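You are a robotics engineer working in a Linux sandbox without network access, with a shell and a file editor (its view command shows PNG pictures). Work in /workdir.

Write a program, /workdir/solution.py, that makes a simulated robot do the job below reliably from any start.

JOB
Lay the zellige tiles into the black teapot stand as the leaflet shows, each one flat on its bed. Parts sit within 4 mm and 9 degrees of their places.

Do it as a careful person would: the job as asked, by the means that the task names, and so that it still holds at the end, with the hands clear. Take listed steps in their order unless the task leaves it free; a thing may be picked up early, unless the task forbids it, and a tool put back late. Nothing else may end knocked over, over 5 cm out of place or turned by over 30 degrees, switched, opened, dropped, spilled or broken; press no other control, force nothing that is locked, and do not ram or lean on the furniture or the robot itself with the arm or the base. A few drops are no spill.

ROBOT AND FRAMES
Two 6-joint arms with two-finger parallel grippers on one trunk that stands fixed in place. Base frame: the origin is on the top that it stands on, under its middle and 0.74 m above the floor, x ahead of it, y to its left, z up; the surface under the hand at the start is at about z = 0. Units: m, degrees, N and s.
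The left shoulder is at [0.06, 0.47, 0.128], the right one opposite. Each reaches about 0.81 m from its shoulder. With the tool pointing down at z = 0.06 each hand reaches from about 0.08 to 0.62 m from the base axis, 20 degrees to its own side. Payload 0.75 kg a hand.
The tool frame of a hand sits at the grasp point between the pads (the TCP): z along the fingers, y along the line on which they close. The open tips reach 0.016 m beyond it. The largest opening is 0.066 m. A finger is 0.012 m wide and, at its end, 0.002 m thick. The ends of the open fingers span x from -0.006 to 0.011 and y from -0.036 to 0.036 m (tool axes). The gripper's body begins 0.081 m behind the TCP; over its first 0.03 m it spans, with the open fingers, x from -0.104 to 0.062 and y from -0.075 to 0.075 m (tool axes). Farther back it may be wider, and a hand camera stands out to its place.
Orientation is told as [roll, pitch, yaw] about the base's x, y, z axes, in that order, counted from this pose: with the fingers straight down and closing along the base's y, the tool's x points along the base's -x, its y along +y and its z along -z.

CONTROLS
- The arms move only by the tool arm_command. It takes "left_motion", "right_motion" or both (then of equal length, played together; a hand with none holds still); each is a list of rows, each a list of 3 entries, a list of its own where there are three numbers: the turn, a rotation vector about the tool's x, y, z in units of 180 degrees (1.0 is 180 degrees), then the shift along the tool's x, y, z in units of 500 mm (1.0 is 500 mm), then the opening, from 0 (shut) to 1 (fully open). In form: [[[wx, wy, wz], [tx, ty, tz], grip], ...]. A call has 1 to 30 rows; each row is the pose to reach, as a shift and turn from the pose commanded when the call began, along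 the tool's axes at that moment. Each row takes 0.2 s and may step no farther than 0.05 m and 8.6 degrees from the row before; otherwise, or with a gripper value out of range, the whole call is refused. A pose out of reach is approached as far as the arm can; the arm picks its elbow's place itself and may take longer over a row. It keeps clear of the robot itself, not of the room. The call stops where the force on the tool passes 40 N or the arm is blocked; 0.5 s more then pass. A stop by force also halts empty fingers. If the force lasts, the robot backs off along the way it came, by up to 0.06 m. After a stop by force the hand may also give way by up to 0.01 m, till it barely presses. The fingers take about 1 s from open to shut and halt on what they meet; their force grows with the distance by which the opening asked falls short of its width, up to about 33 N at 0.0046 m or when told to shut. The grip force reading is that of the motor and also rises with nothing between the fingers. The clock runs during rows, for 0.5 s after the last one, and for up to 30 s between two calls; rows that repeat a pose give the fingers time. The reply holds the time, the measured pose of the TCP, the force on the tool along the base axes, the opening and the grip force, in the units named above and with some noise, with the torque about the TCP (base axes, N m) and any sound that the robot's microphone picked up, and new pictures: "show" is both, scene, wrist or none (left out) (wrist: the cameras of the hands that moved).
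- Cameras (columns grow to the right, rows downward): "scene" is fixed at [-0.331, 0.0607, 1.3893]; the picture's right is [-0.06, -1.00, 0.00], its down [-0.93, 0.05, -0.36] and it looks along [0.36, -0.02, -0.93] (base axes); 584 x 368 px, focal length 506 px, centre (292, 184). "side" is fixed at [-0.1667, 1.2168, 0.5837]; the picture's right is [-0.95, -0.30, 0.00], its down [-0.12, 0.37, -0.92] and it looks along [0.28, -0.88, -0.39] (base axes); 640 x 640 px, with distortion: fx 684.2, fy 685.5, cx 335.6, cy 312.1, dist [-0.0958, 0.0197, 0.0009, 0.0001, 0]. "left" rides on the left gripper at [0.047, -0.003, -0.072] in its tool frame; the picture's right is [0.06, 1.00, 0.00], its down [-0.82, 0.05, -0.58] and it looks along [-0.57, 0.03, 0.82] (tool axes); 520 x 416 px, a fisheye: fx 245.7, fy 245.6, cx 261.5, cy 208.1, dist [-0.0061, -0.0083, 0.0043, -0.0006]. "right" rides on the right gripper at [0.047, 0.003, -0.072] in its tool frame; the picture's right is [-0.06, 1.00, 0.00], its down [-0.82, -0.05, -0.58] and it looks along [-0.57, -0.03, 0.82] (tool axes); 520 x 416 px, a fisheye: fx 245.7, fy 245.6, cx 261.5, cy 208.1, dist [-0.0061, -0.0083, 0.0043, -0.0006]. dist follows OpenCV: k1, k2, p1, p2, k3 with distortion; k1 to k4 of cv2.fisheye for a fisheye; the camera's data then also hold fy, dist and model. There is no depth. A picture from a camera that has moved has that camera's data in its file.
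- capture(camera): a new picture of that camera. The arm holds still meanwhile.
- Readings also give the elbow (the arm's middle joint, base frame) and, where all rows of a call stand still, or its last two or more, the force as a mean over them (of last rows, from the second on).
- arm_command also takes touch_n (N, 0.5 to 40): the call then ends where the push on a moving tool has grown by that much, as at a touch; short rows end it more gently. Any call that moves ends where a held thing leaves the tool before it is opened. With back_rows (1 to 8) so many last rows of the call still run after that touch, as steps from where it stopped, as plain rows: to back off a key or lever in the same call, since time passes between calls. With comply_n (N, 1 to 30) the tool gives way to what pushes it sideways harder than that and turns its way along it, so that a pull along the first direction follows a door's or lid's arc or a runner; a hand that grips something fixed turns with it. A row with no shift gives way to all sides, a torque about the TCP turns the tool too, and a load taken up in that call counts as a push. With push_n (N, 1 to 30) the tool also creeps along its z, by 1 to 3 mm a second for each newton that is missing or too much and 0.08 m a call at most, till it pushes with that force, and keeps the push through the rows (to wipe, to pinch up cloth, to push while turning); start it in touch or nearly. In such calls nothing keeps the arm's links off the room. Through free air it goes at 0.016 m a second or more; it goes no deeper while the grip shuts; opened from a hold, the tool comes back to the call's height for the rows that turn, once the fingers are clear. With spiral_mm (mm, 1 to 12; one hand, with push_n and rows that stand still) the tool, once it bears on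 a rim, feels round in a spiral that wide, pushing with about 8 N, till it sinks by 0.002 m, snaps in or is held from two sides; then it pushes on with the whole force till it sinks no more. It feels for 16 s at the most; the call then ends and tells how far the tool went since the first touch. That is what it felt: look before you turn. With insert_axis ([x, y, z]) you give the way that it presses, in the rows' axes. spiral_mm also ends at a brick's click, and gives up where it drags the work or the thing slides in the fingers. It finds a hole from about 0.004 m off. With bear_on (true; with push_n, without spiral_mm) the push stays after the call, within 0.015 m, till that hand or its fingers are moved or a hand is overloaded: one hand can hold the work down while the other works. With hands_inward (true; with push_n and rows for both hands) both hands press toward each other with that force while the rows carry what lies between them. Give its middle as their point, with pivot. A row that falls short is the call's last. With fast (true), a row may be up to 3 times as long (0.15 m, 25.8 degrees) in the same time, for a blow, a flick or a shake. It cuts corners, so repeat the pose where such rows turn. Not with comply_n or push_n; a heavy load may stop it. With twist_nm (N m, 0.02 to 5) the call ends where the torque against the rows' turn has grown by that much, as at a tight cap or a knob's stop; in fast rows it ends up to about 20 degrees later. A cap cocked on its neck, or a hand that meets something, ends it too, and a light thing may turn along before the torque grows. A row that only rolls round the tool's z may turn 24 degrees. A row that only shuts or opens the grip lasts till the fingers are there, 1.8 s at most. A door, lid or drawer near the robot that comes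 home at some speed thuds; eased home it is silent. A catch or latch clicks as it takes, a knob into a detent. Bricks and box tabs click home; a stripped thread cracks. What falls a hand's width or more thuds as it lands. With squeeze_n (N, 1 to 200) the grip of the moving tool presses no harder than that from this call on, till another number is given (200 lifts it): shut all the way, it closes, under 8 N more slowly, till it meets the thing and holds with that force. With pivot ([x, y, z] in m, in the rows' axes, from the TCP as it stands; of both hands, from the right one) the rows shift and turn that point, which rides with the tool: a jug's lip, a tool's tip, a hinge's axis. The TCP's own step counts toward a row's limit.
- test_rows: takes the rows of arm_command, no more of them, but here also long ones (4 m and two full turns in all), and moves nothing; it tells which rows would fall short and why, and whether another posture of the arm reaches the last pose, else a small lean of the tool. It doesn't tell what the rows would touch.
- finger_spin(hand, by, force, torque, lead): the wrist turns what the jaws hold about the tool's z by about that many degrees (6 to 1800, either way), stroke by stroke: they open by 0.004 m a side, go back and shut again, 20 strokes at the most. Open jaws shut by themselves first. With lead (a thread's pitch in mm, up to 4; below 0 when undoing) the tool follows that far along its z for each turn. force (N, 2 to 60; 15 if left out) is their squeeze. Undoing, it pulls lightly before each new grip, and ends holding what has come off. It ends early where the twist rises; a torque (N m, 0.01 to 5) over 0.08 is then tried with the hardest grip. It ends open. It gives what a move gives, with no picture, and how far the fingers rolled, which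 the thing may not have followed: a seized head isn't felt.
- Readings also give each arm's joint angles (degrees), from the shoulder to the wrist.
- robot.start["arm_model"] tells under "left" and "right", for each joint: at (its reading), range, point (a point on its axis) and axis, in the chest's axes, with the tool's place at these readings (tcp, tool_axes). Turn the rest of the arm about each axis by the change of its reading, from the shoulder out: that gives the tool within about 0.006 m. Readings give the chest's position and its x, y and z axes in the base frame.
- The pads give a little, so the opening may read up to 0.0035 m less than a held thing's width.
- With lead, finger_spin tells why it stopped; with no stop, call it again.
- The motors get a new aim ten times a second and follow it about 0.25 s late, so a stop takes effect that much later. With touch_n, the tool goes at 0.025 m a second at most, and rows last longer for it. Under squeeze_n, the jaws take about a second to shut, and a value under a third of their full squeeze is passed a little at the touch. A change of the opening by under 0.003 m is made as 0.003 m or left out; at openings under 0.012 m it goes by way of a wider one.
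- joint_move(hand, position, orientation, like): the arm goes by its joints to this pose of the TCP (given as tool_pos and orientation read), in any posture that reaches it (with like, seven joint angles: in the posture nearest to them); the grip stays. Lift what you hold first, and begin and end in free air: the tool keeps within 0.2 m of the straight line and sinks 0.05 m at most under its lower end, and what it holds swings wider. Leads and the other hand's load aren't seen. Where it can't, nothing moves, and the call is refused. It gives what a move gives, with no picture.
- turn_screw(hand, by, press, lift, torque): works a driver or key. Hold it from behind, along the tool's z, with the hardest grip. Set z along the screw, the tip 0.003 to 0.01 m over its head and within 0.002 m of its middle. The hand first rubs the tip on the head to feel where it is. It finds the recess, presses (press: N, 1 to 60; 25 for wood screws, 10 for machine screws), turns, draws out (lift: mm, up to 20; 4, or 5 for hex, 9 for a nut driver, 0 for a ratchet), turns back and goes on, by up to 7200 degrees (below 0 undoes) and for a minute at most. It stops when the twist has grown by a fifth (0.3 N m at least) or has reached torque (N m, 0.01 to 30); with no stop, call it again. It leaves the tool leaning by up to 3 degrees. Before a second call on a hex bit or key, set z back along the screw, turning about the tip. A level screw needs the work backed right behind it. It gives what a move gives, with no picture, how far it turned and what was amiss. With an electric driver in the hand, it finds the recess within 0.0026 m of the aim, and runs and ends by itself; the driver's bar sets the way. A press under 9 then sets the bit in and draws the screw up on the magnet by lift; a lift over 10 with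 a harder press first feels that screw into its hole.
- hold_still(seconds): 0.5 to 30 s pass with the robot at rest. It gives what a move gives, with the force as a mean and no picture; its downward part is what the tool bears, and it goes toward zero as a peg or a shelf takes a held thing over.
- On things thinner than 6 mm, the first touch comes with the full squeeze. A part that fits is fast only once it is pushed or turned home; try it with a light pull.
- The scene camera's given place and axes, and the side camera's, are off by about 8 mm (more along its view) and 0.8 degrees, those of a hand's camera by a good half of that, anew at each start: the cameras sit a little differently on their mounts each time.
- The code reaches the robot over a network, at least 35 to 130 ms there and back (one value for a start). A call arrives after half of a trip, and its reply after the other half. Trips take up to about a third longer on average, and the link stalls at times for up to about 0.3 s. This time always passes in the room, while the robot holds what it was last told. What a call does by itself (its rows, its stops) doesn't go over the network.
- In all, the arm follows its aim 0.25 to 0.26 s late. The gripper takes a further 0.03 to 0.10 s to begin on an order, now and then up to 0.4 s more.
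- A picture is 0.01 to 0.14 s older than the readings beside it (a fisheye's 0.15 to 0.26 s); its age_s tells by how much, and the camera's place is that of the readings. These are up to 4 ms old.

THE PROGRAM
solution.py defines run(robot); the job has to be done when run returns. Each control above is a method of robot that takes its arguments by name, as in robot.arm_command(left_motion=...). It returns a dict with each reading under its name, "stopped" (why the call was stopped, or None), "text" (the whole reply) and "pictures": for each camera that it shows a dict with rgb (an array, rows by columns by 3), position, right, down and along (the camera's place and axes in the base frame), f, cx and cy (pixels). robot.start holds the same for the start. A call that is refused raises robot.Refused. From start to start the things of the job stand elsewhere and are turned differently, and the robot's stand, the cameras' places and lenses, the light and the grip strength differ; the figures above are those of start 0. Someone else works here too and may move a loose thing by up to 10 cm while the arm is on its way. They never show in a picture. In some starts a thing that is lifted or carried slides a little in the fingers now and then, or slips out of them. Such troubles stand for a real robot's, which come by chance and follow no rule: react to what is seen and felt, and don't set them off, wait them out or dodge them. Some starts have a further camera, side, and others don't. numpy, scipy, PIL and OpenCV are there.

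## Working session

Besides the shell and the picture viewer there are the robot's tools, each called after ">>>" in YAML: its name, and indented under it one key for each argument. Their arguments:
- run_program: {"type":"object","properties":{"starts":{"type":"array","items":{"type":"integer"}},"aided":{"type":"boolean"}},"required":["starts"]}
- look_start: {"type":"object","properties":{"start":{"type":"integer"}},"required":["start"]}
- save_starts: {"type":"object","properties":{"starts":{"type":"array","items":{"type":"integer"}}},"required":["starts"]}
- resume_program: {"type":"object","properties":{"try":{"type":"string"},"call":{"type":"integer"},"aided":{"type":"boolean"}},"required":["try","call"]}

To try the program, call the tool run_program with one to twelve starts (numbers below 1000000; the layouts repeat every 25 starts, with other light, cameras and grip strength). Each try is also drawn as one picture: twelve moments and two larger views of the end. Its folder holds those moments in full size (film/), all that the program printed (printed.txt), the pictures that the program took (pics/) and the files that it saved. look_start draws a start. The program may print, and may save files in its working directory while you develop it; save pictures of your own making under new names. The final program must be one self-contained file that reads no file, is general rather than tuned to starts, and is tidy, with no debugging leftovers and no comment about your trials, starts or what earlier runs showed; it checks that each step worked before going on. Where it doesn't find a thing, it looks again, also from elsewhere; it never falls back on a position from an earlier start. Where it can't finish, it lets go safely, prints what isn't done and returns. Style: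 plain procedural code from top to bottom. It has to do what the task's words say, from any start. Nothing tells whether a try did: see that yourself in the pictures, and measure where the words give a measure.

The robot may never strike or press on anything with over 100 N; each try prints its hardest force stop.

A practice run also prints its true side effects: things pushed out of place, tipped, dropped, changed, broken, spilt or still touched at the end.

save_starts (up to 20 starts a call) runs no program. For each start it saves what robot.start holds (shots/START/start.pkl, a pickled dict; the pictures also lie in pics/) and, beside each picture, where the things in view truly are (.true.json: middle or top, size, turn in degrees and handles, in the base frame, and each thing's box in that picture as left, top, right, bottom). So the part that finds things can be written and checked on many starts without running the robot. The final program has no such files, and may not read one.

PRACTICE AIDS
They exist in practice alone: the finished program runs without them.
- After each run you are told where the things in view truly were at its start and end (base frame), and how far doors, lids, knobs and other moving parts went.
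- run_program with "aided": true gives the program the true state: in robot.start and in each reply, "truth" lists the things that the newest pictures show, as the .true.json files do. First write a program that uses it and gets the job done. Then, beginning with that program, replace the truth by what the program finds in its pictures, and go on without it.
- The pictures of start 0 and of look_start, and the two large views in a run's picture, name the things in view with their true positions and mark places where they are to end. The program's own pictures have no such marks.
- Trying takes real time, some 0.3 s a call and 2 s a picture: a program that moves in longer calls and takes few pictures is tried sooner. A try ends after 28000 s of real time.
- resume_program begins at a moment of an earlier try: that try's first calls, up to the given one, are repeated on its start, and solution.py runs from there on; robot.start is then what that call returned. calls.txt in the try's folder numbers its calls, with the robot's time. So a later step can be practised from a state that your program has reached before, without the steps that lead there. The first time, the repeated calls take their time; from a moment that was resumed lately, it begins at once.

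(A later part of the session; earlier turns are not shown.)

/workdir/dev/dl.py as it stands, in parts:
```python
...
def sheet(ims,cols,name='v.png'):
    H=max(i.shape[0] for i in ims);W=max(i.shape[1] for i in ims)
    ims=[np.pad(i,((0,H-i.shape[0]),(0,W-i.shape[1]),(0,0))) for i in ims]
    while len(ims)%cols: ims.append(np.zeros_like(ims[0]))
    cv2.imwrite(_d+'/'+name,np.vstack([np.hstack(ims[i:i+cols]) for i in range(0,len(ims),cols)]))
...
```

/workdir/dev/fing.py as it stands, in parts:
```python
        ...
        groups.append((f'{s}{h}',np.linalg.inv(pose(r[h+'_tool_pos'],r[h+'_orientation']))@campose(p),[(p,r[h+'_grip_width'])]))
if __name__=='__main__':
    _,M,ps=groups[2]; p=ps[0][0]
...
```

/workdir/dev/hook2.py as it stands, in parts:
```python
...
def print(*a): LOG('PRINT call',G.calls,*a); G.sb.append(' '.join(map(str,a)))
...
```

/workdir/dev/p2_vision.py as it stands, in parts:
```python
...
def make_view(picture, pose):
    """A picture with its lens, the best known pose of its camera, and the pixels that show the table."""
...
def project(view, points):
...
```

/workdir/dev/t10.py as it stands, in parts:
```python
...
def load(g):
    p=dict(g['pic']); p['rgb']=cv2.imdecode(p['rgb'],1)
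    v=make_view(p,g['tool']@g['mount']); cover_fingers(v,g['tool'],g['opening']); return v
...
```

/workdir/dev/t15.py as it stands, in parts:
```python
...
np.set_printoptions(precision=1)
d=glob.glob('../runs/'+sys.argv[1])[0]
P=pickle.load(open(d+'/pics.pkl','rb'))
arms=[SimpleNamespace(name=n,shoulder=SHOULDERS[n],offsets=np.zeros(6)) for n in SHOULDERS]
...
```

>>> run_program:
  starts: [26,27,30,34,43,31]
  aided: true

```text
start 26: the program ran to its end; ended at 891 s after 576 calls; force stops 0; side effects: none; picture: runs/023_start26/film.png
truly, at the start (base frame, m): teapot stand middle [0.29, -0.035, 0.013], turned -86.0 degrees; star tile middle [0.108, -0.058, 0.008], turned 139.0 degrees; petal tile middle [0.2, 0.226, 0.008], turned -172.0 degrees; diamond tile middle [0.384, 0.498, 0.008], turned -40.0 degrees; diamond tile middle [0.237, 0.445, 0.008], turned 57.0 degrees; petal tile middle [0.404, 0.144, 0.008], turned 86.0 degrees; diamond tile middle [0.421, -0.266, 0.008], turned 13.0 degrees; diamond tile middle [0.312, -0.335, 0.008], turned -171.0 degrees; diamond tile middle [0.333, 0.144, 0.008], turned 5.0 degrees; petal tile middle [0.225, -0.282, 0.008], turned 123.0 degrees; diamond tile middle [0.217, 0.159, 0.008], turned -11.0 degrees; petal tile middle [0.35, 0.277, 0.008], turned 117.0 degrees; diamond tile middle [0.14, -0.277, 0.008], turned 19.0 degrees; diamond tile middle [0.339, -0.27, 0.008], turned -37.0 degrees; petal tile middle [0.435, -0.343, 0.008], turned -32.0 degrees; petal tile middle [0.452, -0.472, 0.008], turned 176.0 degrees
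truly, at the end (base frame, m): teapot stand middle [0.29, -0.035, 0.013], turned -86.0 degrees; star tile middle [0.291, -0.034, 0.025], turned 93.0 degrees; petal tile middle [0.269, 0.007, 0.025], turned 116.0 degrees; diamond tile middle [0.192, -0.056, 0.034], turned 57.0 degrees; diamond tile middle [0.288, 0.031, 0.03], turned 97.0 degrees; petal tile middle [0.246, -0.02, 0.025], turned 162.0 degrees; diamond tile middle [0.276, -0.122, 0.034], turned -104.0 degrees; diamond tile middle [0.252, -0.08, 0.025], turned -130.0 degrees; diamond tile middle [0.267, -0.046, 0.041], turned -166.0 degrees; petal tile middle [0.335, -0.051, 0.025], turned -19.0 degrees; diamond tile middle [0.224, 0.094, 0.008], turned 43.0 degrees; petal tile middle [0.312, -0.078, 0.025], turned -63.0 degrees; diamond tile middle [0.14, -0.277, 0.008], turned 19.0 degrees; diamond tile middle [0.369, -0.037, 0.034], turned -13.0 degrees; petal tile middle [0.305, 0.009, 0.025], turned 71.0 degrees; petal tile middle [0.249, -0.055, 0.025], turned -152.0 degrees
laid 10 cpu 30 setbacks 1

start 27: the program ran to its end; ended at 441 s after 259 calls; force stops 0; side effects: none; picture: runs/023_start27/film.png
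truly, at the start (base frame, m): teapot stand middle [0.285, 0.0, 0.013], turned -90.0 degrees; star tile middle [0.276, -0.221, 0.008], turned 91.0 degrees; petal tile middle [0.298, 0.162, 0.008], turned 24.0 degrees; diamond tile middle [0.168, -0.141, 0.008], turned -8.0 degrees; diamond tile middle [0.199, 0.322, 0.008], turned -31.0 degrees; petal tile middle [0.179, 0.145, 0.008], turned 50.0 degrees; diamond tile middle [0.432, -0.436, 0.008], turned -158.0 degrees; diamond tile middle [0.228, -0.33, 0.008], turned -127.0 degrees; diamond tile middle [0.338, 0.364, 0.008], turned 74.0 degrees; petal tile middle [0.092, -0.102, 0.008], turned -69.0 degrees; diamond tile middle [0.432, -0.007, 0.008], turned -132.0 degrees; petal tile middle [0.16, 0.241, 0.008], turned -154.0 degrees; diamond tile middle [0.388, -0.206, 0.008], turned -68.0 degrees; diamond tile middle [0.294, -0.348, 0.008], turned -113.0 degrees; petal tile middle [0.354, -0.135, 0.008], turned -16.0 degrees; petal tile middle [0.323, -0.505, 0.008], turned -150.0 degrees
truly, at the end (base frame, m): teapot stand middle [0.285, 0.0, 0.013], turned -90.0 degrees; star tile middle [0.3, 0.003, 0.025], turned 88.0 degrees; petal tile middle [0.298, 0.162, 0.008], turned 24.0 degrees; diamond tile middle [0.168, -0.141, 0.008], turned -8.0 degrees; diamond tile middle [0.199, 0.322, 0.008], turned -31.0 degrees; petal tile middle [0.179, 0.145, 0.008], turned 50.0 degrees; diamond tile middle [0.432, -0.436, 0.008], turned -158.0 degrees; diamond tile middle [0.228, -0.33, 0.008], turned -127.0 degrees; diamond tile middle [0.219, 0.066, 0.034], turned -161.0 degrees; petal tile middle [0.092, -0.102, 0.008], turned -69.0 degrees; diamond tile middle [0.432, -0.007, 0.008], turned -132.0 degrees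; petal tile middle [0.393, 0.057, 0.021], turned 118.0 degrees; diamond tile middle [0.388, -0.206, 0.008], turned -68.0 degrees; diamond tile middle [0.254, -0.069, 0.034], turned 50.0 degrees; petal tile middle [0.354, -0.135, 0.008], turned -16.0 degrees; petal tile middle [0.381, -0.085, 0.008], turned 96.0 degrees
laid 0 cpu 19 setbacks 0

start 30: the program ran to its end; ended at 913 s after 622 calls; force stops 0; side effects: none; picture: runs/023_start30/film.png
truly, at the start (base frame, m): teapot stand middle [0.257, 0.133, 0.013], turned -86.0 degrees; star tile middle [0.047, -0.268, 0.008], turned 65.0 degrees; petal tile middle [0.358, 0.598, 0.008], turned 150.0 degrees; diamond tile middle [0.403, -0.022, 0.008], turned 164.0 degrees; diamond tile middle [0.414, 0.196, 0.008], turned 89.0 degrees; petal tile middle [0.061, 0.132, 0.008], turned 64.0 degrees; diamond tile middle [0.369, -0.178, 0.008], turned 62.0 degrees; diamond tile middle [0.432, -0.279, 0.008], turned -172.0 degrees; diamond tile middle [0.162, 0.287, 0.008], turned -23.0 degrees; petal tile middle [0.176, -0.304, 0.008], turned 150.0 degrees; diamond tile middle [0.416, 0.117, 0.008], turned 2.0 degrees; petal tile middle [0.486, 0.519, 0.008], turned -44.0 degrees; diamond tile middle [0.445, -0.152, 0.008], turned -16.0 degrees; diamond tile middle [0.243, -0.163, 0.008], turned -130.0 degrees; petal tile middle [0.175, -0.048, 0.008], turned -87.0 degrees; petal tile middle [0.287, -0.082, 0.008], turned -85.0 degrees
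truly, at the end (base frame, m): teapot stand middle [0.257, 0.133, 0.013], turned -86.0 degrees; star tile middle [0.256, 0.133, 0.025], turned -177.0 degrees; petal tile middle [0.236, 0.175, 0.025], turned 117.0 degrees; diamond tile middle [0.285, -0.014, 0.008], turned -174.0 degrees; diamond tile middle [0.39, 0.094, 0.01], turned -170.0 degrees; petal tile middle [0.272, 0.178, 0.025], turned 71.0 degrees; diamond tile middle [0.265, 0.038, 0.034], turned -86.0 degrees; diamond tile middle [0.325, 0.011, 0.008], turned -111.0 degrees; diamond tile middle [0.213, 0.172, 0.025], turned -41.0 degrees; petal tile middle [0.242, 0.088, 0.025], turned -107.0 degrees; diamond tile middle [0.239, 0.083, 0.041], turned -122.0 degrees; petal tile middle [0.274, 0.091, 0.025], turned -68.0 degrees; diamond tile middle [0.303, 0.071, 0.034], turned 127.0 degrees; diamond tile middle [0.095, 0.041, 0.01], turned 45.0 degrees; petal tile middle [0.301, 0.118, 0.025], turned -19.0 degrees; petal tile middle [0.301, 0.154, 0.025], turned 26.0 degrees
Traceback (most recent call last):
  File "solution.py", line 1346, in run
    try: _run(Spy(robot))
         ~~~~^^^^^^^^^^^^
  File "solution.py", line 1382, in _run
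    kind=kinds[0] if done==0 else kinds[min(len(kinds)-1,int(rng.integers(0,3)))]
                                  ~~~~~^^^^^^^^^^^^^^^^^^^^^^^^^^^^^^^^^^^^^^^^^^
IndexError: list index out of range

laid 10 cpu 33 setbacks 4

start 34: the program ran to its end; ended at 947 s after 605 calls; force stops 0; side effects: none; picture: runs/023_start34/film.png
truly, at the start (base frame, m): teapot stand middle [0.285, 0.1, 0.013], turned -90.0 degrees; star tile middle [0.144, -0.149, 0.008], turned 141.0 degrees; petal tile middle [0.378, 0.601, 0.008], turned -104.0 degrees; diamond tile middle [0.127, 0.161, 0.008], turned -41.0 degrees; diamond tile middle [0.308, 0.248, 0.008], turned -131.0 degrees; petal tile middle [0.387, 0.269, 0.008], turned -140.0 degrees; diamond tile middle [0.332, -0.364, 0.008], turned 164.0 degrees; diamond tile middle [0.464, 0.183, 0.008], turned -16.0 degrees; diamond tile middle [0.131, 0.303, 0.008], turned -56.0 degrees; petal tile middle [0.244, -0.087, 0.008], turned -118.0 degrees; diamond tile middle [0.565, 0.45, 0.008], turned -98.0 degrees; petal tile middle [0.417, 0.347, 0.008], turned -167.0 degrees; diamond tile middle [0.35, -0.046, 0.008], turned -9.0 degrees; diamond tile middle [0.26, -0.269, 0.008], turned 86.0 degrees; petal tile middle [0.087, -0.243, 0.008], turned 138.0 degrees; petal tile middle [0.333, -0.287, 0.008], turned -147.0 degrees
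truly, at the end (base frame, m): teapot stand middle [0.285, 0.1, 0.013], turned -90.0 degrees; star tile middle [0.285, 0.101, 0.025], turned 135.0 degrees; petal tile middle [0.241, 0.081, 0.025], turned -156.0 degrees; diamond tile middle [0.273, 0.189, 0.034], turned -62.0 degrees; diamond tile middle [0.305, 0.054, 0.041], turned 141.0 degrees; petal tile middle [0.241, 0.119, 0.025], turned 158.0 degrees; diamond tile middle [0.259, -0.023, 0.01], turned -40.0 degrees; diamond tile middle [0.199, 0.077, 0.034], turned 141.0 degrees; diamond tile middle [0.365, 0.109, 0.036], turned 71.0 degrees; petal tile middle [0.267, 0.055, 0.025], turned -112.0 degrees; diamond tile middle [0.565, 0.45, 0.008], turned -98.0 degrees; petal tile middle [0.267, 0.143, 0.025], turned 113.0 degrees; diamond tile middle [0.215, -0.023, 0.008], turned -107.0 degrees; diamond tile middle [0.367, 0.018, 0.008], turned -147.0 degrees; petal tile middle [0.303, 0.145, 0.025], turned 67.0 degrees; petal tile middle [0.329, 0.118, 0.025], turned 23.0 degrees
laid 9 cpu 31 setbacks 1

start 43: the program ran to its end; ended at 765 s after 514 calls; force stops 0; side effects: none; picture: runs/023_start43/film.png
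truly, at the start (base frame, m): teapot stand middle [0.268, 0.041, 0.013], turned 89.0 degrees; star tile middle [0.553, -0.219, 0.008], turned 76.0 degrees; petal tile middle [0.117, 0.348, 0.008], turned 144.0 degrees; diamond tile middle [0.515, 0.481, 0.008], turned 158.0 degrees; diamond tile middle [0.373, 0.425, 0.008], turned 40.0 degrees; petal tile middle [0.386, 0.252, 0.008], turned 28.0 degrees; diamond tile middle [0.466, -0.24, 0.008], turned 151.0 degrees; diamond tile middle [0.432, 0.022, 0.008], turned -151.0 degrees; diamond tile middle [0.28, 0.321, 0.008], turned -127.0 degrees; petal tile middle [0.237, -0.212, 0.008], turned -137.0 degrees; diamond tile middle [0.233, 0.462, 0.008], turned 106.0 degrees; petal tile middle [0.218, 0.279, 0.008], turned -6.0 degrees; diamond tile middle [0.436, -0.455, 0.008], turned 96.0 degrees; diamond tile middle [0.267, -0.362, 0.008], turned 106.0 degrees; petal tile middle [0.365, -0.177, 0.008], turned 134.0 degrees; petal tile middle [0.301, -0.183, 0.008], turned 39.0 degrees
truly, at the end (base frame, m): teapot stand middle [0.268, 0.041, 0.013], turned 89.0 degrees; star tile middle [0.268, 0.041, 0.025], turned 135.0 degrees; petal tile middle [0.312, 0.06, 0.025], turned 22.0 degrees; diamond tile middle [0.515, 0.481, 0.008], turned 158.0 degrees; diamond tile middle [0.339, 0.049, 0.034], turned 2.0 degrees; petal tile middle [0.342, 0.133, 0.008], turned -55.0 degrees; diamond tile middle [0.466, -0.24, 0.008], turned 151.0 degrees; diamond tile middle [0.432, 0.022, 0.008], turned -151.0 degrees; diamond tile middle [0.21, 0.041, 0.034], turned -1.0 degrees; petal tile middle [0.25, 0.0, 0.025], turned -113.0 degrees; diamond tile middle [0.233, 0.462, 0.008], turned 106.0 degrees; petal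 tile middle [0.285, -0.003, 0.025], turned -69.0 degrees; diamond tile middle [0.183, 0.085, 0.034], turned -1.0 degrees; diamond tile middle [0.256, -0.042, 0.034], turned 63.0 degrees; petal tile middle [0.209, -0.061, 0.011], turned -27.0 degrees; petal tile middle [0.223, 0.023, 0.025], turned -158.0 degrees
laid 7 cpu 29 setbacks 0

start 31: the program ran to its end; ended at 637 s after 413 calls; force stops 0; side effects: none; picture: runs/023_start31/film.png
truly, at the start (base frame, m): teapot stand middle [0.29, -0.104, 0.013], turned -91.0 degrees; star tile middle [0.094, -0.18, 0.008], turned 38.0 degrees; petal tile middle [0.287, 0.292, 0.008], turned 104.0 degrees; diamond tile middle [0.116, 0.142, 0.008], turned 78.0 degrees; diamond tile middle [0.466, 0.291, 0.008], turned 115.0 degrees; petal tile middle [0.279, 0.095, 0.008], turned -85.0 degrees; diamond tile middle [0.262, -0.467, 0.008], turned -32.0 degrees; diamond tile middle [0.169, -0.265, 0.008], turned 139.0 degrees; diamond tile middle [0.445, -0.111, 0.008], turned 15.0 degrees; petal tile middle [0.441, -0.48, 0.008], turned -98.0 degrees; diamond tile middle [0.401, 0.187, 0.008], turned 172.0 degrees; petal tile middle [0.104, 0.327, 0.008], turned 108.0 degrees; diamond tile middle [0.354, -0.288, 0.008], turned 148.0 degrees; diamond tile middle [0.103, -0.313, 0.008], turned 94.0 degrees; petal tile middle [0.22, -0.585, 0.008], turned -58.0 degrees; petal tile middle [0.258, -0.32, 0.008], turned 127.0 degrees
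truly, at the end (base frame, m): teapot stand middle [0.29, -0.104, 0.013], turned -91.0 degrees; star tile middle [0.289, -0.105, 0.025], turned 0.0 degrees; petal tile middle [0.272, -0.062, 0.025], turned 112.0 degrees; diamond tile middle [0.116, 0.142, 0.008], turned 78.0 degrees; diamond tile middle [0.466, 0.291, 0.008], turned 115.0 degrees; petal tile middle [0.247, -0.085, 0.025], turned 157.0 degrees; diamond tile middle [0.262, -0.467, 0.008], turned -32.0 degrees; diamond tile middle [0.355, 0.0, 0.01], turned 144.0 degrees; diamond tile middle [0.216, -0.04, 0.034], turned 10.0 degrees; petal tile middle [0.272, -0.147, 0.025], turned -113.0 degrees; diamond tile middle [0.401, 0.187, 0.008], turned 172.0 degrees; petal tile middle [0.306, -0.146, 0.025], turned -68.0 degrees; diamond tile middle [0.354, -0.288, 0.008], turned 148.0 degrees; diamond tile middle [0.103, -0.313, 0.008], turned 94.0 degrees; petal tile middle [0.308, -0.06, 0.025], turned 67.0 degrees; petal tile middle [0.333, -0.087, 0.025], turned 23.0 degrees
=height - tips_of(here)[2]))
    ~~~~~^^^^^^^^^^^^^^^^^^^^^^^^^^^^^^^^^^^^^^^^^^^^^^^^^
  File "solution.py", line 591, in nudge
    play(arm, aims + aims[-1:])
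    ~~~~^^^^^^^^^^^^^^^^^^^^^^^
  File "solution.py", line 528, in play
    raise Setback(f"the {arm.name} arm did not get there: {arm.reply['stopped'] or 'out of reach'}")
<run_path>.Setback: the right arm did not get there: out of reach

laid 9 cpu 27 setbacks 1
```

```bash
cd /workdir/runs; grep -E "PRINT|NOTE" 023*/log.txt | cut -c5-220; grep -h -B12 "^Traceback" 023_start31/log.txt | cut -c1-200; cd ../dev; cat > t16.py <<'EOF'
from dl import *
# lists the drops with their true outcome
def drops(pat='02[13]*'):
    out=[]
    for d in sorted(glob.glob('../runs/'+pat)):
        P=pickle.load(open(d+'/pics.pkl','rb')); earlier=[]
        for i,g in enumerate(P):
            if 'drop' not in g: continue
            D=g['drop']; j=D['first']
            def tiles(k): return [t for t in P[k]['truth'] if 'tile' in t['name']]
            before=[t for k in range(j) for t in tiles(k)]
            now={tuple(t['centre']):t for k in range(j,i+1) for t in tiles(k)}
            new=[t for t in now.values() if min(np.linalg.norm(np.subtract(t['centre'],b['centre'])) for b in before)>0.0025 and np.linalg.norm(np.array(t['centre'][:2])-D['spot'])<0.12]
            out.append((d[8:],j,P[j:i+1],D,new[0] if new else None,list(earlier)))
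            earlier.append((D['kind'],new[0] if new else None))
    return out
if __name__=='__main__':
    L=drops(); pickle.dump(L,open('drops.pkl','wb'))
    for n,(d,j,V,D,t,_) in enumerate(L):
        S=V[0]['stand']
        print(n,d,j,D['kind'],len(V[0]['laid']),'r_drop',round(1000*np.linalg.norm(D['spot']-S[:2,3])),None if t is None else f"r {1000*np.linalg.norm(np.array(t['centre'][:2])-S[:2,3]):.0f} moved {1000*np.linalg.norm(np.array(t['centre'][:2])-D['spot']):.0f} z {t['centre'][2]*1000:.0f} tilt {t['tilt']}")
EOF
python t16.py
```

```text
start26/log.txt:PRINT call 514 the left arm did not get there: out of reach
start30/log.txt:PRINT call 90 the star tile is not where it was
start30/log.txt:PRINT call 107 the right arm did not get there: stopped in row 7 (right hand): the held thing left the tool; the commanded pose is now the measured one
start30/log.txt:  NOTE call 598 right hand out of reach, approached as far as the arm can row 10 (row 10: joint 6 at its end (1 is at the shoulder); short by 0.01 m and 1.0 degrees)
start30/log.txt:PRINT call 599 the right arm did not get there: out of reach
start30/log.txt:PRINT call 619 the right arm did not get there: out of reach
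start31/log.txt:PRINT call 411 the right arm did not get there: out of reach
start34/log.txt:PRINT call 569 the right arm did not get there: out of reach
start43/log.txt:  NOTE call 222 left hand would fall short row 2, 3, 4, 5, 6 (row 2: the arm would meet the robot's body; short by 0.015 m and 1.0 degrees; no clear posture reaches the last pose from
start43/log.txt:  NOTE call 227 left hand would fall short row 1, 2, 3, 4, 5, 6 (row 1: the arm would meet the robot's body; short by 0.011 m and 0.0 degrees; no clear posture reaches the last pose f
  pic 82 call 388 t=594 right tips [184.2 -61.3 122.1] open 66.0
  pic 83 call 391 t=599 right tips [235.9 -81.  120.4] open 66.0
  pic 84 call 394 t=603 right tips [258.2 -28.1 118.9] open 66.0
DROP white [221.  -44.2] 81 [('diamond tile', [0.216, -0.04, 0.034], 0)]
PLAN white right cost 0.3 [ 170.9 -268.2   15.4] yaw 138 w 20 pitch 0 lean 0 direct True room 51
  pic 85 call 397 t=608 right tips [ 171.  -266.    54.5] open 35.0
    settle z 22.5 True 1 [-0.1 -0.6 -0.6 -0.4  0.2 -0.5] F [0.7, 0.3, 1.5]
  pic 86 call 400 t=611 right tips [ 170.5 -266.1   22.5] open 35.0
    settle z 18.4 True 0 [-0.5 -0.2 -4.1 -0.2  0.  -0.3] F [0.3, -0.5, 0.1]
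    settle z 8.4 True 5 [ 0.5  0.2 -0.8 -0.2 -0.   0. ] F [1.3, -0.1, 0.9]
 take True [ 0.5 -0.   0.6 -0.   0.3 -0. ] 18.4
PRINT call 411 the right arm did not get there: out of reach
Traceback (most recent call last):
--
  File "solution.py", line 677, in rise
    nudge(arm, shifted(here, z=height - tips_of(here)[2]))
    ~~~~~^^^^^^^^^^^^^^^^^^^^^^^^^^^^^^^^^^^^^^^^^^^^^^^^^
  File "solution.py", line 591, in nudge
    play(arm, aims + aims[-1:])
    ~~~~^^^^^^^^^^^^^^^^^^^^^^^
  File "solution.py", line 528, in play
    raise Setback(f"the {arm.name} arm did not get there: {arm.reply['stopped'] or 'out of reach'}")
<run_path>.Setback: the right arm did not get there: out of reach

During handling of the above exception, another exception occurred:

Traceback (most recent call last):
0 021_start36 41 white 1 r_drop 100 r 94 moved 36 z 34 tilt 0
1 021_start38 88 white 9 r_drop 103 r 138 moved 35 z 8 tilt 180
2 021_start38 96 white 9 r_drop 100 r 114 moved 14 z 8 tilt 0
3 021_start38 102 white 9 r_drop 93 r 102 moved 10 z 34 tilt 0
4 021_start42 27 blue 1 r_drop 94 None
5 021_start42 36 white 1 r_drop 116 r 139 moved 23 z 8 tilt 0
6 021_start42 44 white 1 r_drop 97 r 62 moved 36 z 32 tilt 20
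7 023_start26 84 white 10 r_drop 62 r 72 moved 9 z 30 tilt 52
8 023_start26 90 white 10 r_drop 41 r 26 moved 15 z 41 tilt 0
9 023_start26 96 white 10 r_drop 106 r 151 moved 48 z 8 tilt 180
10 023_start26 102 white 10 r_drop 95 r 159 moved 76 z 8 tilt 0
11 023_start26 110 white 10 r_drop 88 r 83 moved 5 z 34 tilt 0
12 023_start26 116 white 10 r_drop 65 r 76 moved 11 z 34 tilt 0
13 023_start27 28 star 0 r_drop 4 r 9 moved 6 z 25 tilt 0
14 023_start27 34 white 0 r_drop 95 r 97 moved 17 z 34 tilt 0
15 023_start27 40 white 0 r_drop 62 r 79 moved 27 z 34 tilt 0
16 023_start27 46 green 0 r_drop 72 None
17 023_start27 52 blue 0 r_drop 114 r 124 moved 11 z 8 tilt 0
18 023_start27 58 blue 0 r_drop 101 r 116 moved 16 z 21 tilt 90
19 023_start30 96 white 10 r_drop 90 r 137 moved 47 z 10 tilt 90
20 023_start30 102 white 10 r_drop 64 r 53 moved 22 z 41 tilt 0
21 023_start30 108 white 10 r_drop 119 r 138 moved 22 z 8 tilt 0
22 023_start30 114 white 10 r_drop 108 r 149 moved 55 z 8 tilt 180
23 023_start30 120 white 10 r_drop 119 r 187 moved 69 z 10 tilt 90
24 023_start31 81 white 9 r_drop 95 r 102 moved 7 z 34 tilt 0
25 023_start34 86 white 9 r_drop 51 r 43 moved 8 z 41 tilt 0
26 023_start34 92 white 9 r_drop 115 r 121 moved 27 z 10 tilt 90
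27 023_start34 98 white 9 r_drop 116 r 140 moved 38 z 8 tilt 180
28 023_start34 104 white 9 r_drop 74 r 76 moved 3 z 36 tilt 90
29 023_start34 110 white 9 r_drop 86 r 96 moved 9 z 34 tilt 0
30 023_start34 118 white 9 r_drop 107 r 93 moved 15 z 34 tilt 0
31 023_start43 74 green 7 r_drop 78 r 117 moved 39 z 8 tilt 0
32 023_start43 80 white 7 r_drop 75 r 84 moved 16 z 34 tilt 0
33 023_start43 86 white 7 r_drop 60 r 70 moved 12 z 34 tilt 0
34 023_start43 92 green 7 r_drop 117 r 119 moved 57 z 11 tilt 90
35 023_start43 98 white 7 r_drop 43 r 60 moved 21 z 34 tilt 47
36 023_start43 104 white 7 r_drop 105 r 97 moved 16 z 34 tilt 0
```

```bash
cd /workdir/dev; cat > t17.py <<'EOF'
from dl import *
L=pickle.load(open('drops.pkl','rb')); ims=[]
for n in map(int,sys.argv[1].split(',')):
    d,j,V,D,t,_=L[n]
    for g in V[:4]:
        p=dict(g['pic']); p['rgb']=cv2.imdecode(p['rgb'],1); v=make_view(p,g['tool']@g['mount'])
        u=project(v,t['centre']).astype(int); im=cv2.getRectSubPix(p['rgb'][:,:,::-1].copy(),(100,100),(float(u[0]),float(u[1])))
        im=cv2.resize(im,None,fx=1.55,fy=1.55,interpolation=cv2.INTER_CUBIC); cv2.putText(im,f"{n} t{t['tilt']}",(2,12),0,.45,(0,255,255),1); ims.append(im)
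sheet(ims,8)
EOF
python t17.py 1,9,22,27,19,26,28,34,18,6,7,35,8,25
```

```text
(no output)
```

View /workdir/dev/v.png

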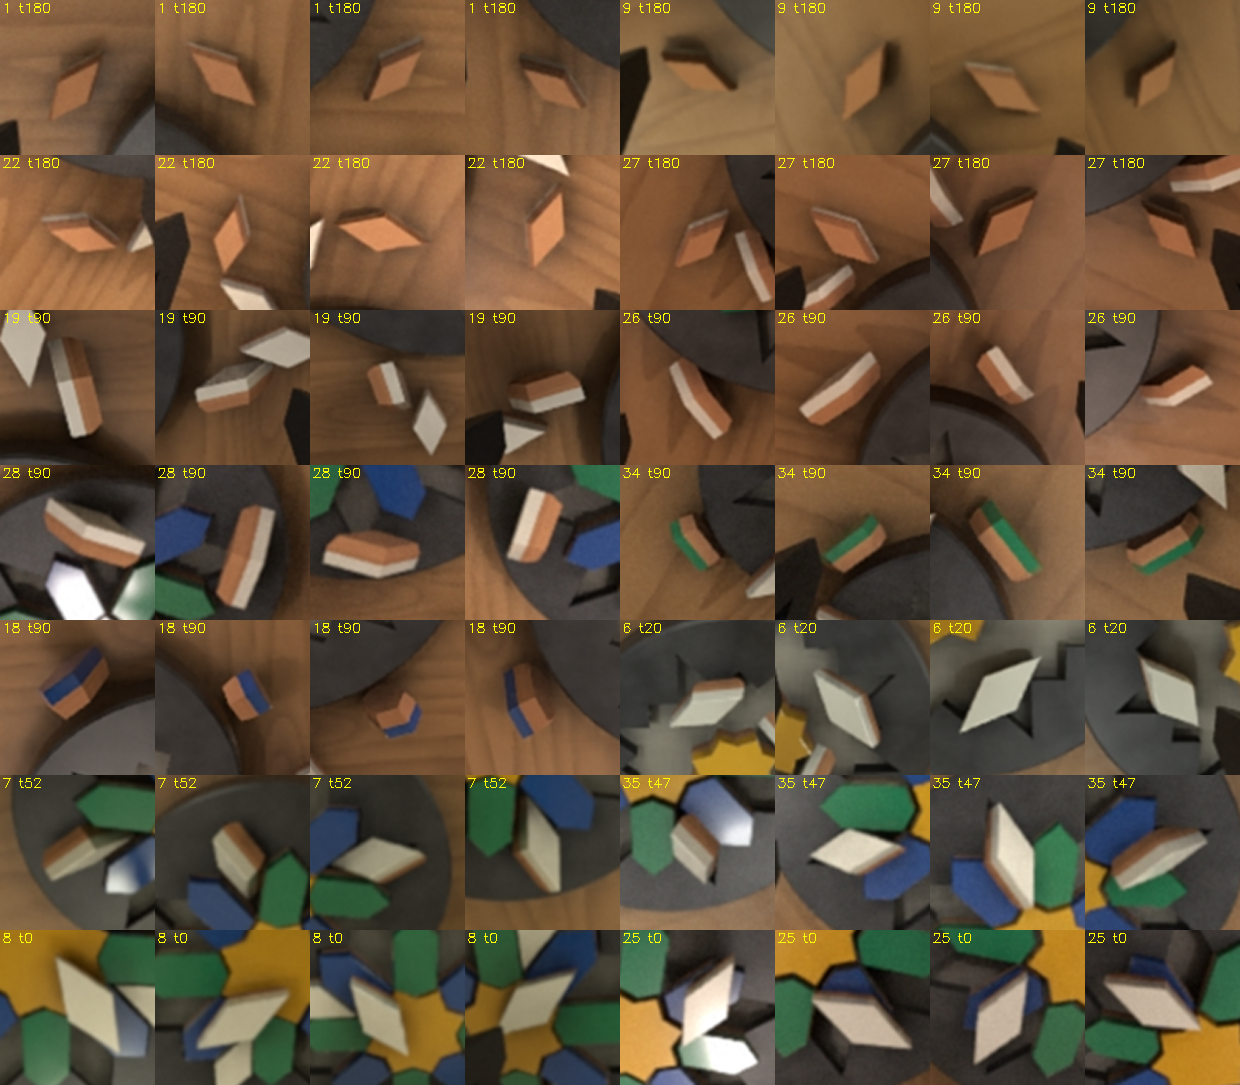

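```bash
cd /workdir/dev; ls -la; wc -l p*.py; cat mk.sh
```

```text
total 375808
drwxr-xr-x 2 agent agent      4096 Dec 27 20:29 .
drwxr-xr-x 7 agent agent      4096 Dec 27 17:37 ..
-rw-r--r-- 1 agent agent       813 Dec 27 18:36 a11.py
-rw-r--r-- 1 agent agent       663 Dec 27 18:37 a11b.py
-rw-r--r-- 1 agent agent       448 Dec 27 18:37 a11c.py
-rw-r--r-- 1 agent agent       587 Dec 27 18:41 a12.py
-rw-r--r-- 1 agent agent       508 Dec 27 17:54 an1.py
-rw-r--r-- 1 agent agent       620 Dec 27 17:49 an2.py
-rw-r--r-- 1 agent agent       343 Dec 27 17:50 an3.py
-rw-r--r-- 1 agent agent       509 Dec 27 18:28 an4.py
-rw-r--r-- 1 agent agent       564 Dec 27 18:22 an5.py
-rw-r--r-- 1 agent agent      1216 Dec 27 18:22 an6.py
-rw-r--r-- 1 agent agent       984 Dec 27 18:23 an7.py
-rw-r--r-- 1 agent agent  57340812 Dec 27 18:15 ba1.pkl
-rw-r--r-- 1 agent agent      2980 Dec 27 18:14 ba1.py
-rw-r--r-- 1 agent agent  57340812 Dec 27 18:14 ba1g.pkl
-rw-r--r-- 1 agent agent      1580 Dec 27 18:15 ba2.py
-rw-r--r-- 1 agent agent 106878423 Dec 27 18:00 cal1.pkl
-rw-r--r-- 1 agent agent      1652 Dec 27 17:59 cal1.py
-rw-r--r-- 1 agent agent 106878778 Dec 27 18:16 cal2.pkl
-rw-r--r-- 1 agent agent       354 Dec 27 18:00 cal2.py
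-rw-r--r-- 1 agent agent      1934 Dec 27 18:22 dl.py
-rw-r--r-- 1 agent agent  43395897 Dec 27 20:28 drops.pkl
-rw-r--r-- 1 agent agent      3189 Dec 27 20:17 drops.py
-rw-r--r-- 1 agent agent       434 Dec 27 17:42 e1.py
-rw-r--r-- 1 agent agent      1375 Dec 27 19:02 e10.py
-rw-r--r-- 1 agent agent      2373 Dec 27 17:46 e2.py
-rw-r--r-- 1 agent agent       579 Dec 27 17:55 e3.py
-rw-r--r-- 1 agent agent       880 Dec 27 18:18 e4.py
-rw-r--r-- 1 agent agent       816 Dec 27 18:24 e5.py
-rw-r--r-- 1 agent agent       731 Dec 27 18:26 e6.py
-rw-r--r-- 1 agent agent      1655 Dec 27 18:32 e7.py
-rw-r--r-- 1 agent agent      1308 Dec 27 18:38 e8.py
-rw-r--r-- 1 agent agent      1447 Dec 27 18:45 e9.py
-rw-r--r-- 1 agent agent      1473 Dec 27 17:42 exp_base.py
-rw-r--r-- 1 agent agent      6994 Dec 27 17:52 fing.pkl
-rw-r--r-- 1 agent agent      1394 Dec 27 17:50 fing.py
-rw-r--r-- 1 agent agent      3513 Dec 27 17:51 fing2.py
-rw-r--r-- 1 agent agent      2303 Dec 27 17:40 fit1.py
-rw-r--r-- 1 agent agent      3327 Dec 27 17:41 fit2.py
-rw-r--r-- 1 agent agent       388 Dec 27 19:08 guard_x.pkl
-rw-r--r-- 1 agent agent      5584 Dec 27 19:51 hook.py
-rw-r--r-- 1 agent agent      8773 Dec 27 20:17 hook2.py
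-rw-r--r-- 1 agent agent      1385 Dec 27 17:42 kin.py
-rw-r--r-- 1 agent agent      1390 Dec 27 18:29 lf1.py
-rw-r--r-- 1 agent agent       512 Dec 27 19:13 lf2.py
-rw-r--r-- 1 agent agent      2714 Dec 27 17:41 lib.py
-rw-r--r-- 1 agent agent       625 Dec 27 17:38 m.py
-rw-r--r-- 1 agent agent   3008675 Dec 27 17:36 m_scene0.png
-rw-r--r-- 1 agent agent   3097834 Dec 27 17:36 m_scene1.png
-rw-r--r-- 1 agent agent        53 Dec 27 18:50 mk.sh
-rw-r--r-- 1 agent agent      1045 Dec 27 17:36 mont.py
-rw-r--r-- 1 agent agent      1637 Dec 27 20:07 p0_head.py
-rw-r--r-- 1 agent agent      1772 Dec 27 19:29 p1_shapes.py
-rw-r--r-- 1 agent agent     16072 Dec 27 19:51 p2_vision.py
-rw-r--r-- 1 agent agent      8917 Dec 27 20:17 p3_arms.py
-rw-r--r-- 1 agent agent      5273 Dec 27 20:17 p4_moves.py
-rw-r--r-- 1 agent agent      4125 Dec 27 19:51 p5_setup.py
-rw-r--r-- 1 agent agent      5915 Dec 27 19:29 p6_tiles.py
-rw-r--r-- 1 agent agent      6233 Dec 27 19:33 p7_plan.py
-rw-r--r-- 1 agent agent      3382 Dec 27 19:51 p8_check.py
-rw-r--r-- 1 agent agent      6317 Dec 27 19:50 p8_work.py
-rw-r--r-- 1 agent agent      3455 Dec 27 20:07 p9_run.py
-rw-r--r-- 1 agent agent       876 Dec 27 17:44 rect.py
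-rw-r--r-- 1 agent agent       844 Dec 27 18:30 t.py
-rw-r--r-- 1 agent agent       854 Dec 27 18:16 t1.py
-rw-r--r-- 1 agent agent      2262 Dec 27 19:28 t10.py
-rw-r--r-- 1 agent agent      1928 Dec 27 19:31 t11.py
-rw-r--r-- 1 agent agent      1239 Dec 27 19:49 t12.py
-rw-r--r-- 1 agent agent    266627 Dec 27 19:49 t13.pkl
-rw-r--r-- 1 agent agent      1762 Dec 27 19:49 t13.py
-rw-r--r-- 1 agent agent       619 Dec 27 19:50 t14.py
-rw-r--r-- 1 agent agent      1373 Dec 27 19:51 t15.py
-rw-r--r-- 1 agent agent      1336 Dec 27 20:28 t16.py
-rw-r--r-- 1 agent agent       543 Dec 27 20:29 t17.py
-rw-r--r-- 1 agent agent      3387 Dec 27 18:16 t2.py
-rw-r--r-- 1 agent agent       867 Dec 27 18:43 t3.py
-rw-r--r-- 1 agent agent       510 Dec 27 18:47 t4.py
-rw-r--r-- 1 agent agent      1769 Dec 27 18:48 t5.py
-rw-r--r-- 1 agent agent      1337 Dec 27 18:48 t6.py
-rw-r--r-- 1 agent agent       665 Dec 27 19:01 t7.py
-rw-r--r-- 1 agent agent      3227 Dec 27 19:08 t8.py
-rw-r--r-- 1 agent agent      2304 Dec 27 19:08 t8b.py
-rw-r--r-- 1 agent agent      2208 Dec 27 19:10 t8c.py
-rw-r--r-- 1 agent agent      1658 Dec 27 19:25 t9.py
-rw-r--r-- 1 agent agent   1545048 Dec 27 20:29 v.png
-rw-r--r-- 1 agent agent   4665950 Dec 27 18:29 v2.png
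-rw-r--r-- 1 agent agent       916 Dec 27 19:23 vw.py
-rw-r--r-- 1 agent agent       435 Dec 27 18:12 z1.py
   78 p0_head.py
   35 p1_shapes.py
  297 p2_vision.py
  199 p3_arms.py
   97 p4_moves.py
   79 p5_setup.py
   96 p6_tiles.py
   97 p7_plan.py
   65 p8_check.py
  135 p8_work.py
   91 p9_run.py
 1269 total
cd /workdir/dev; cat p[0-9]_*.py $1 > ../solution.py
```

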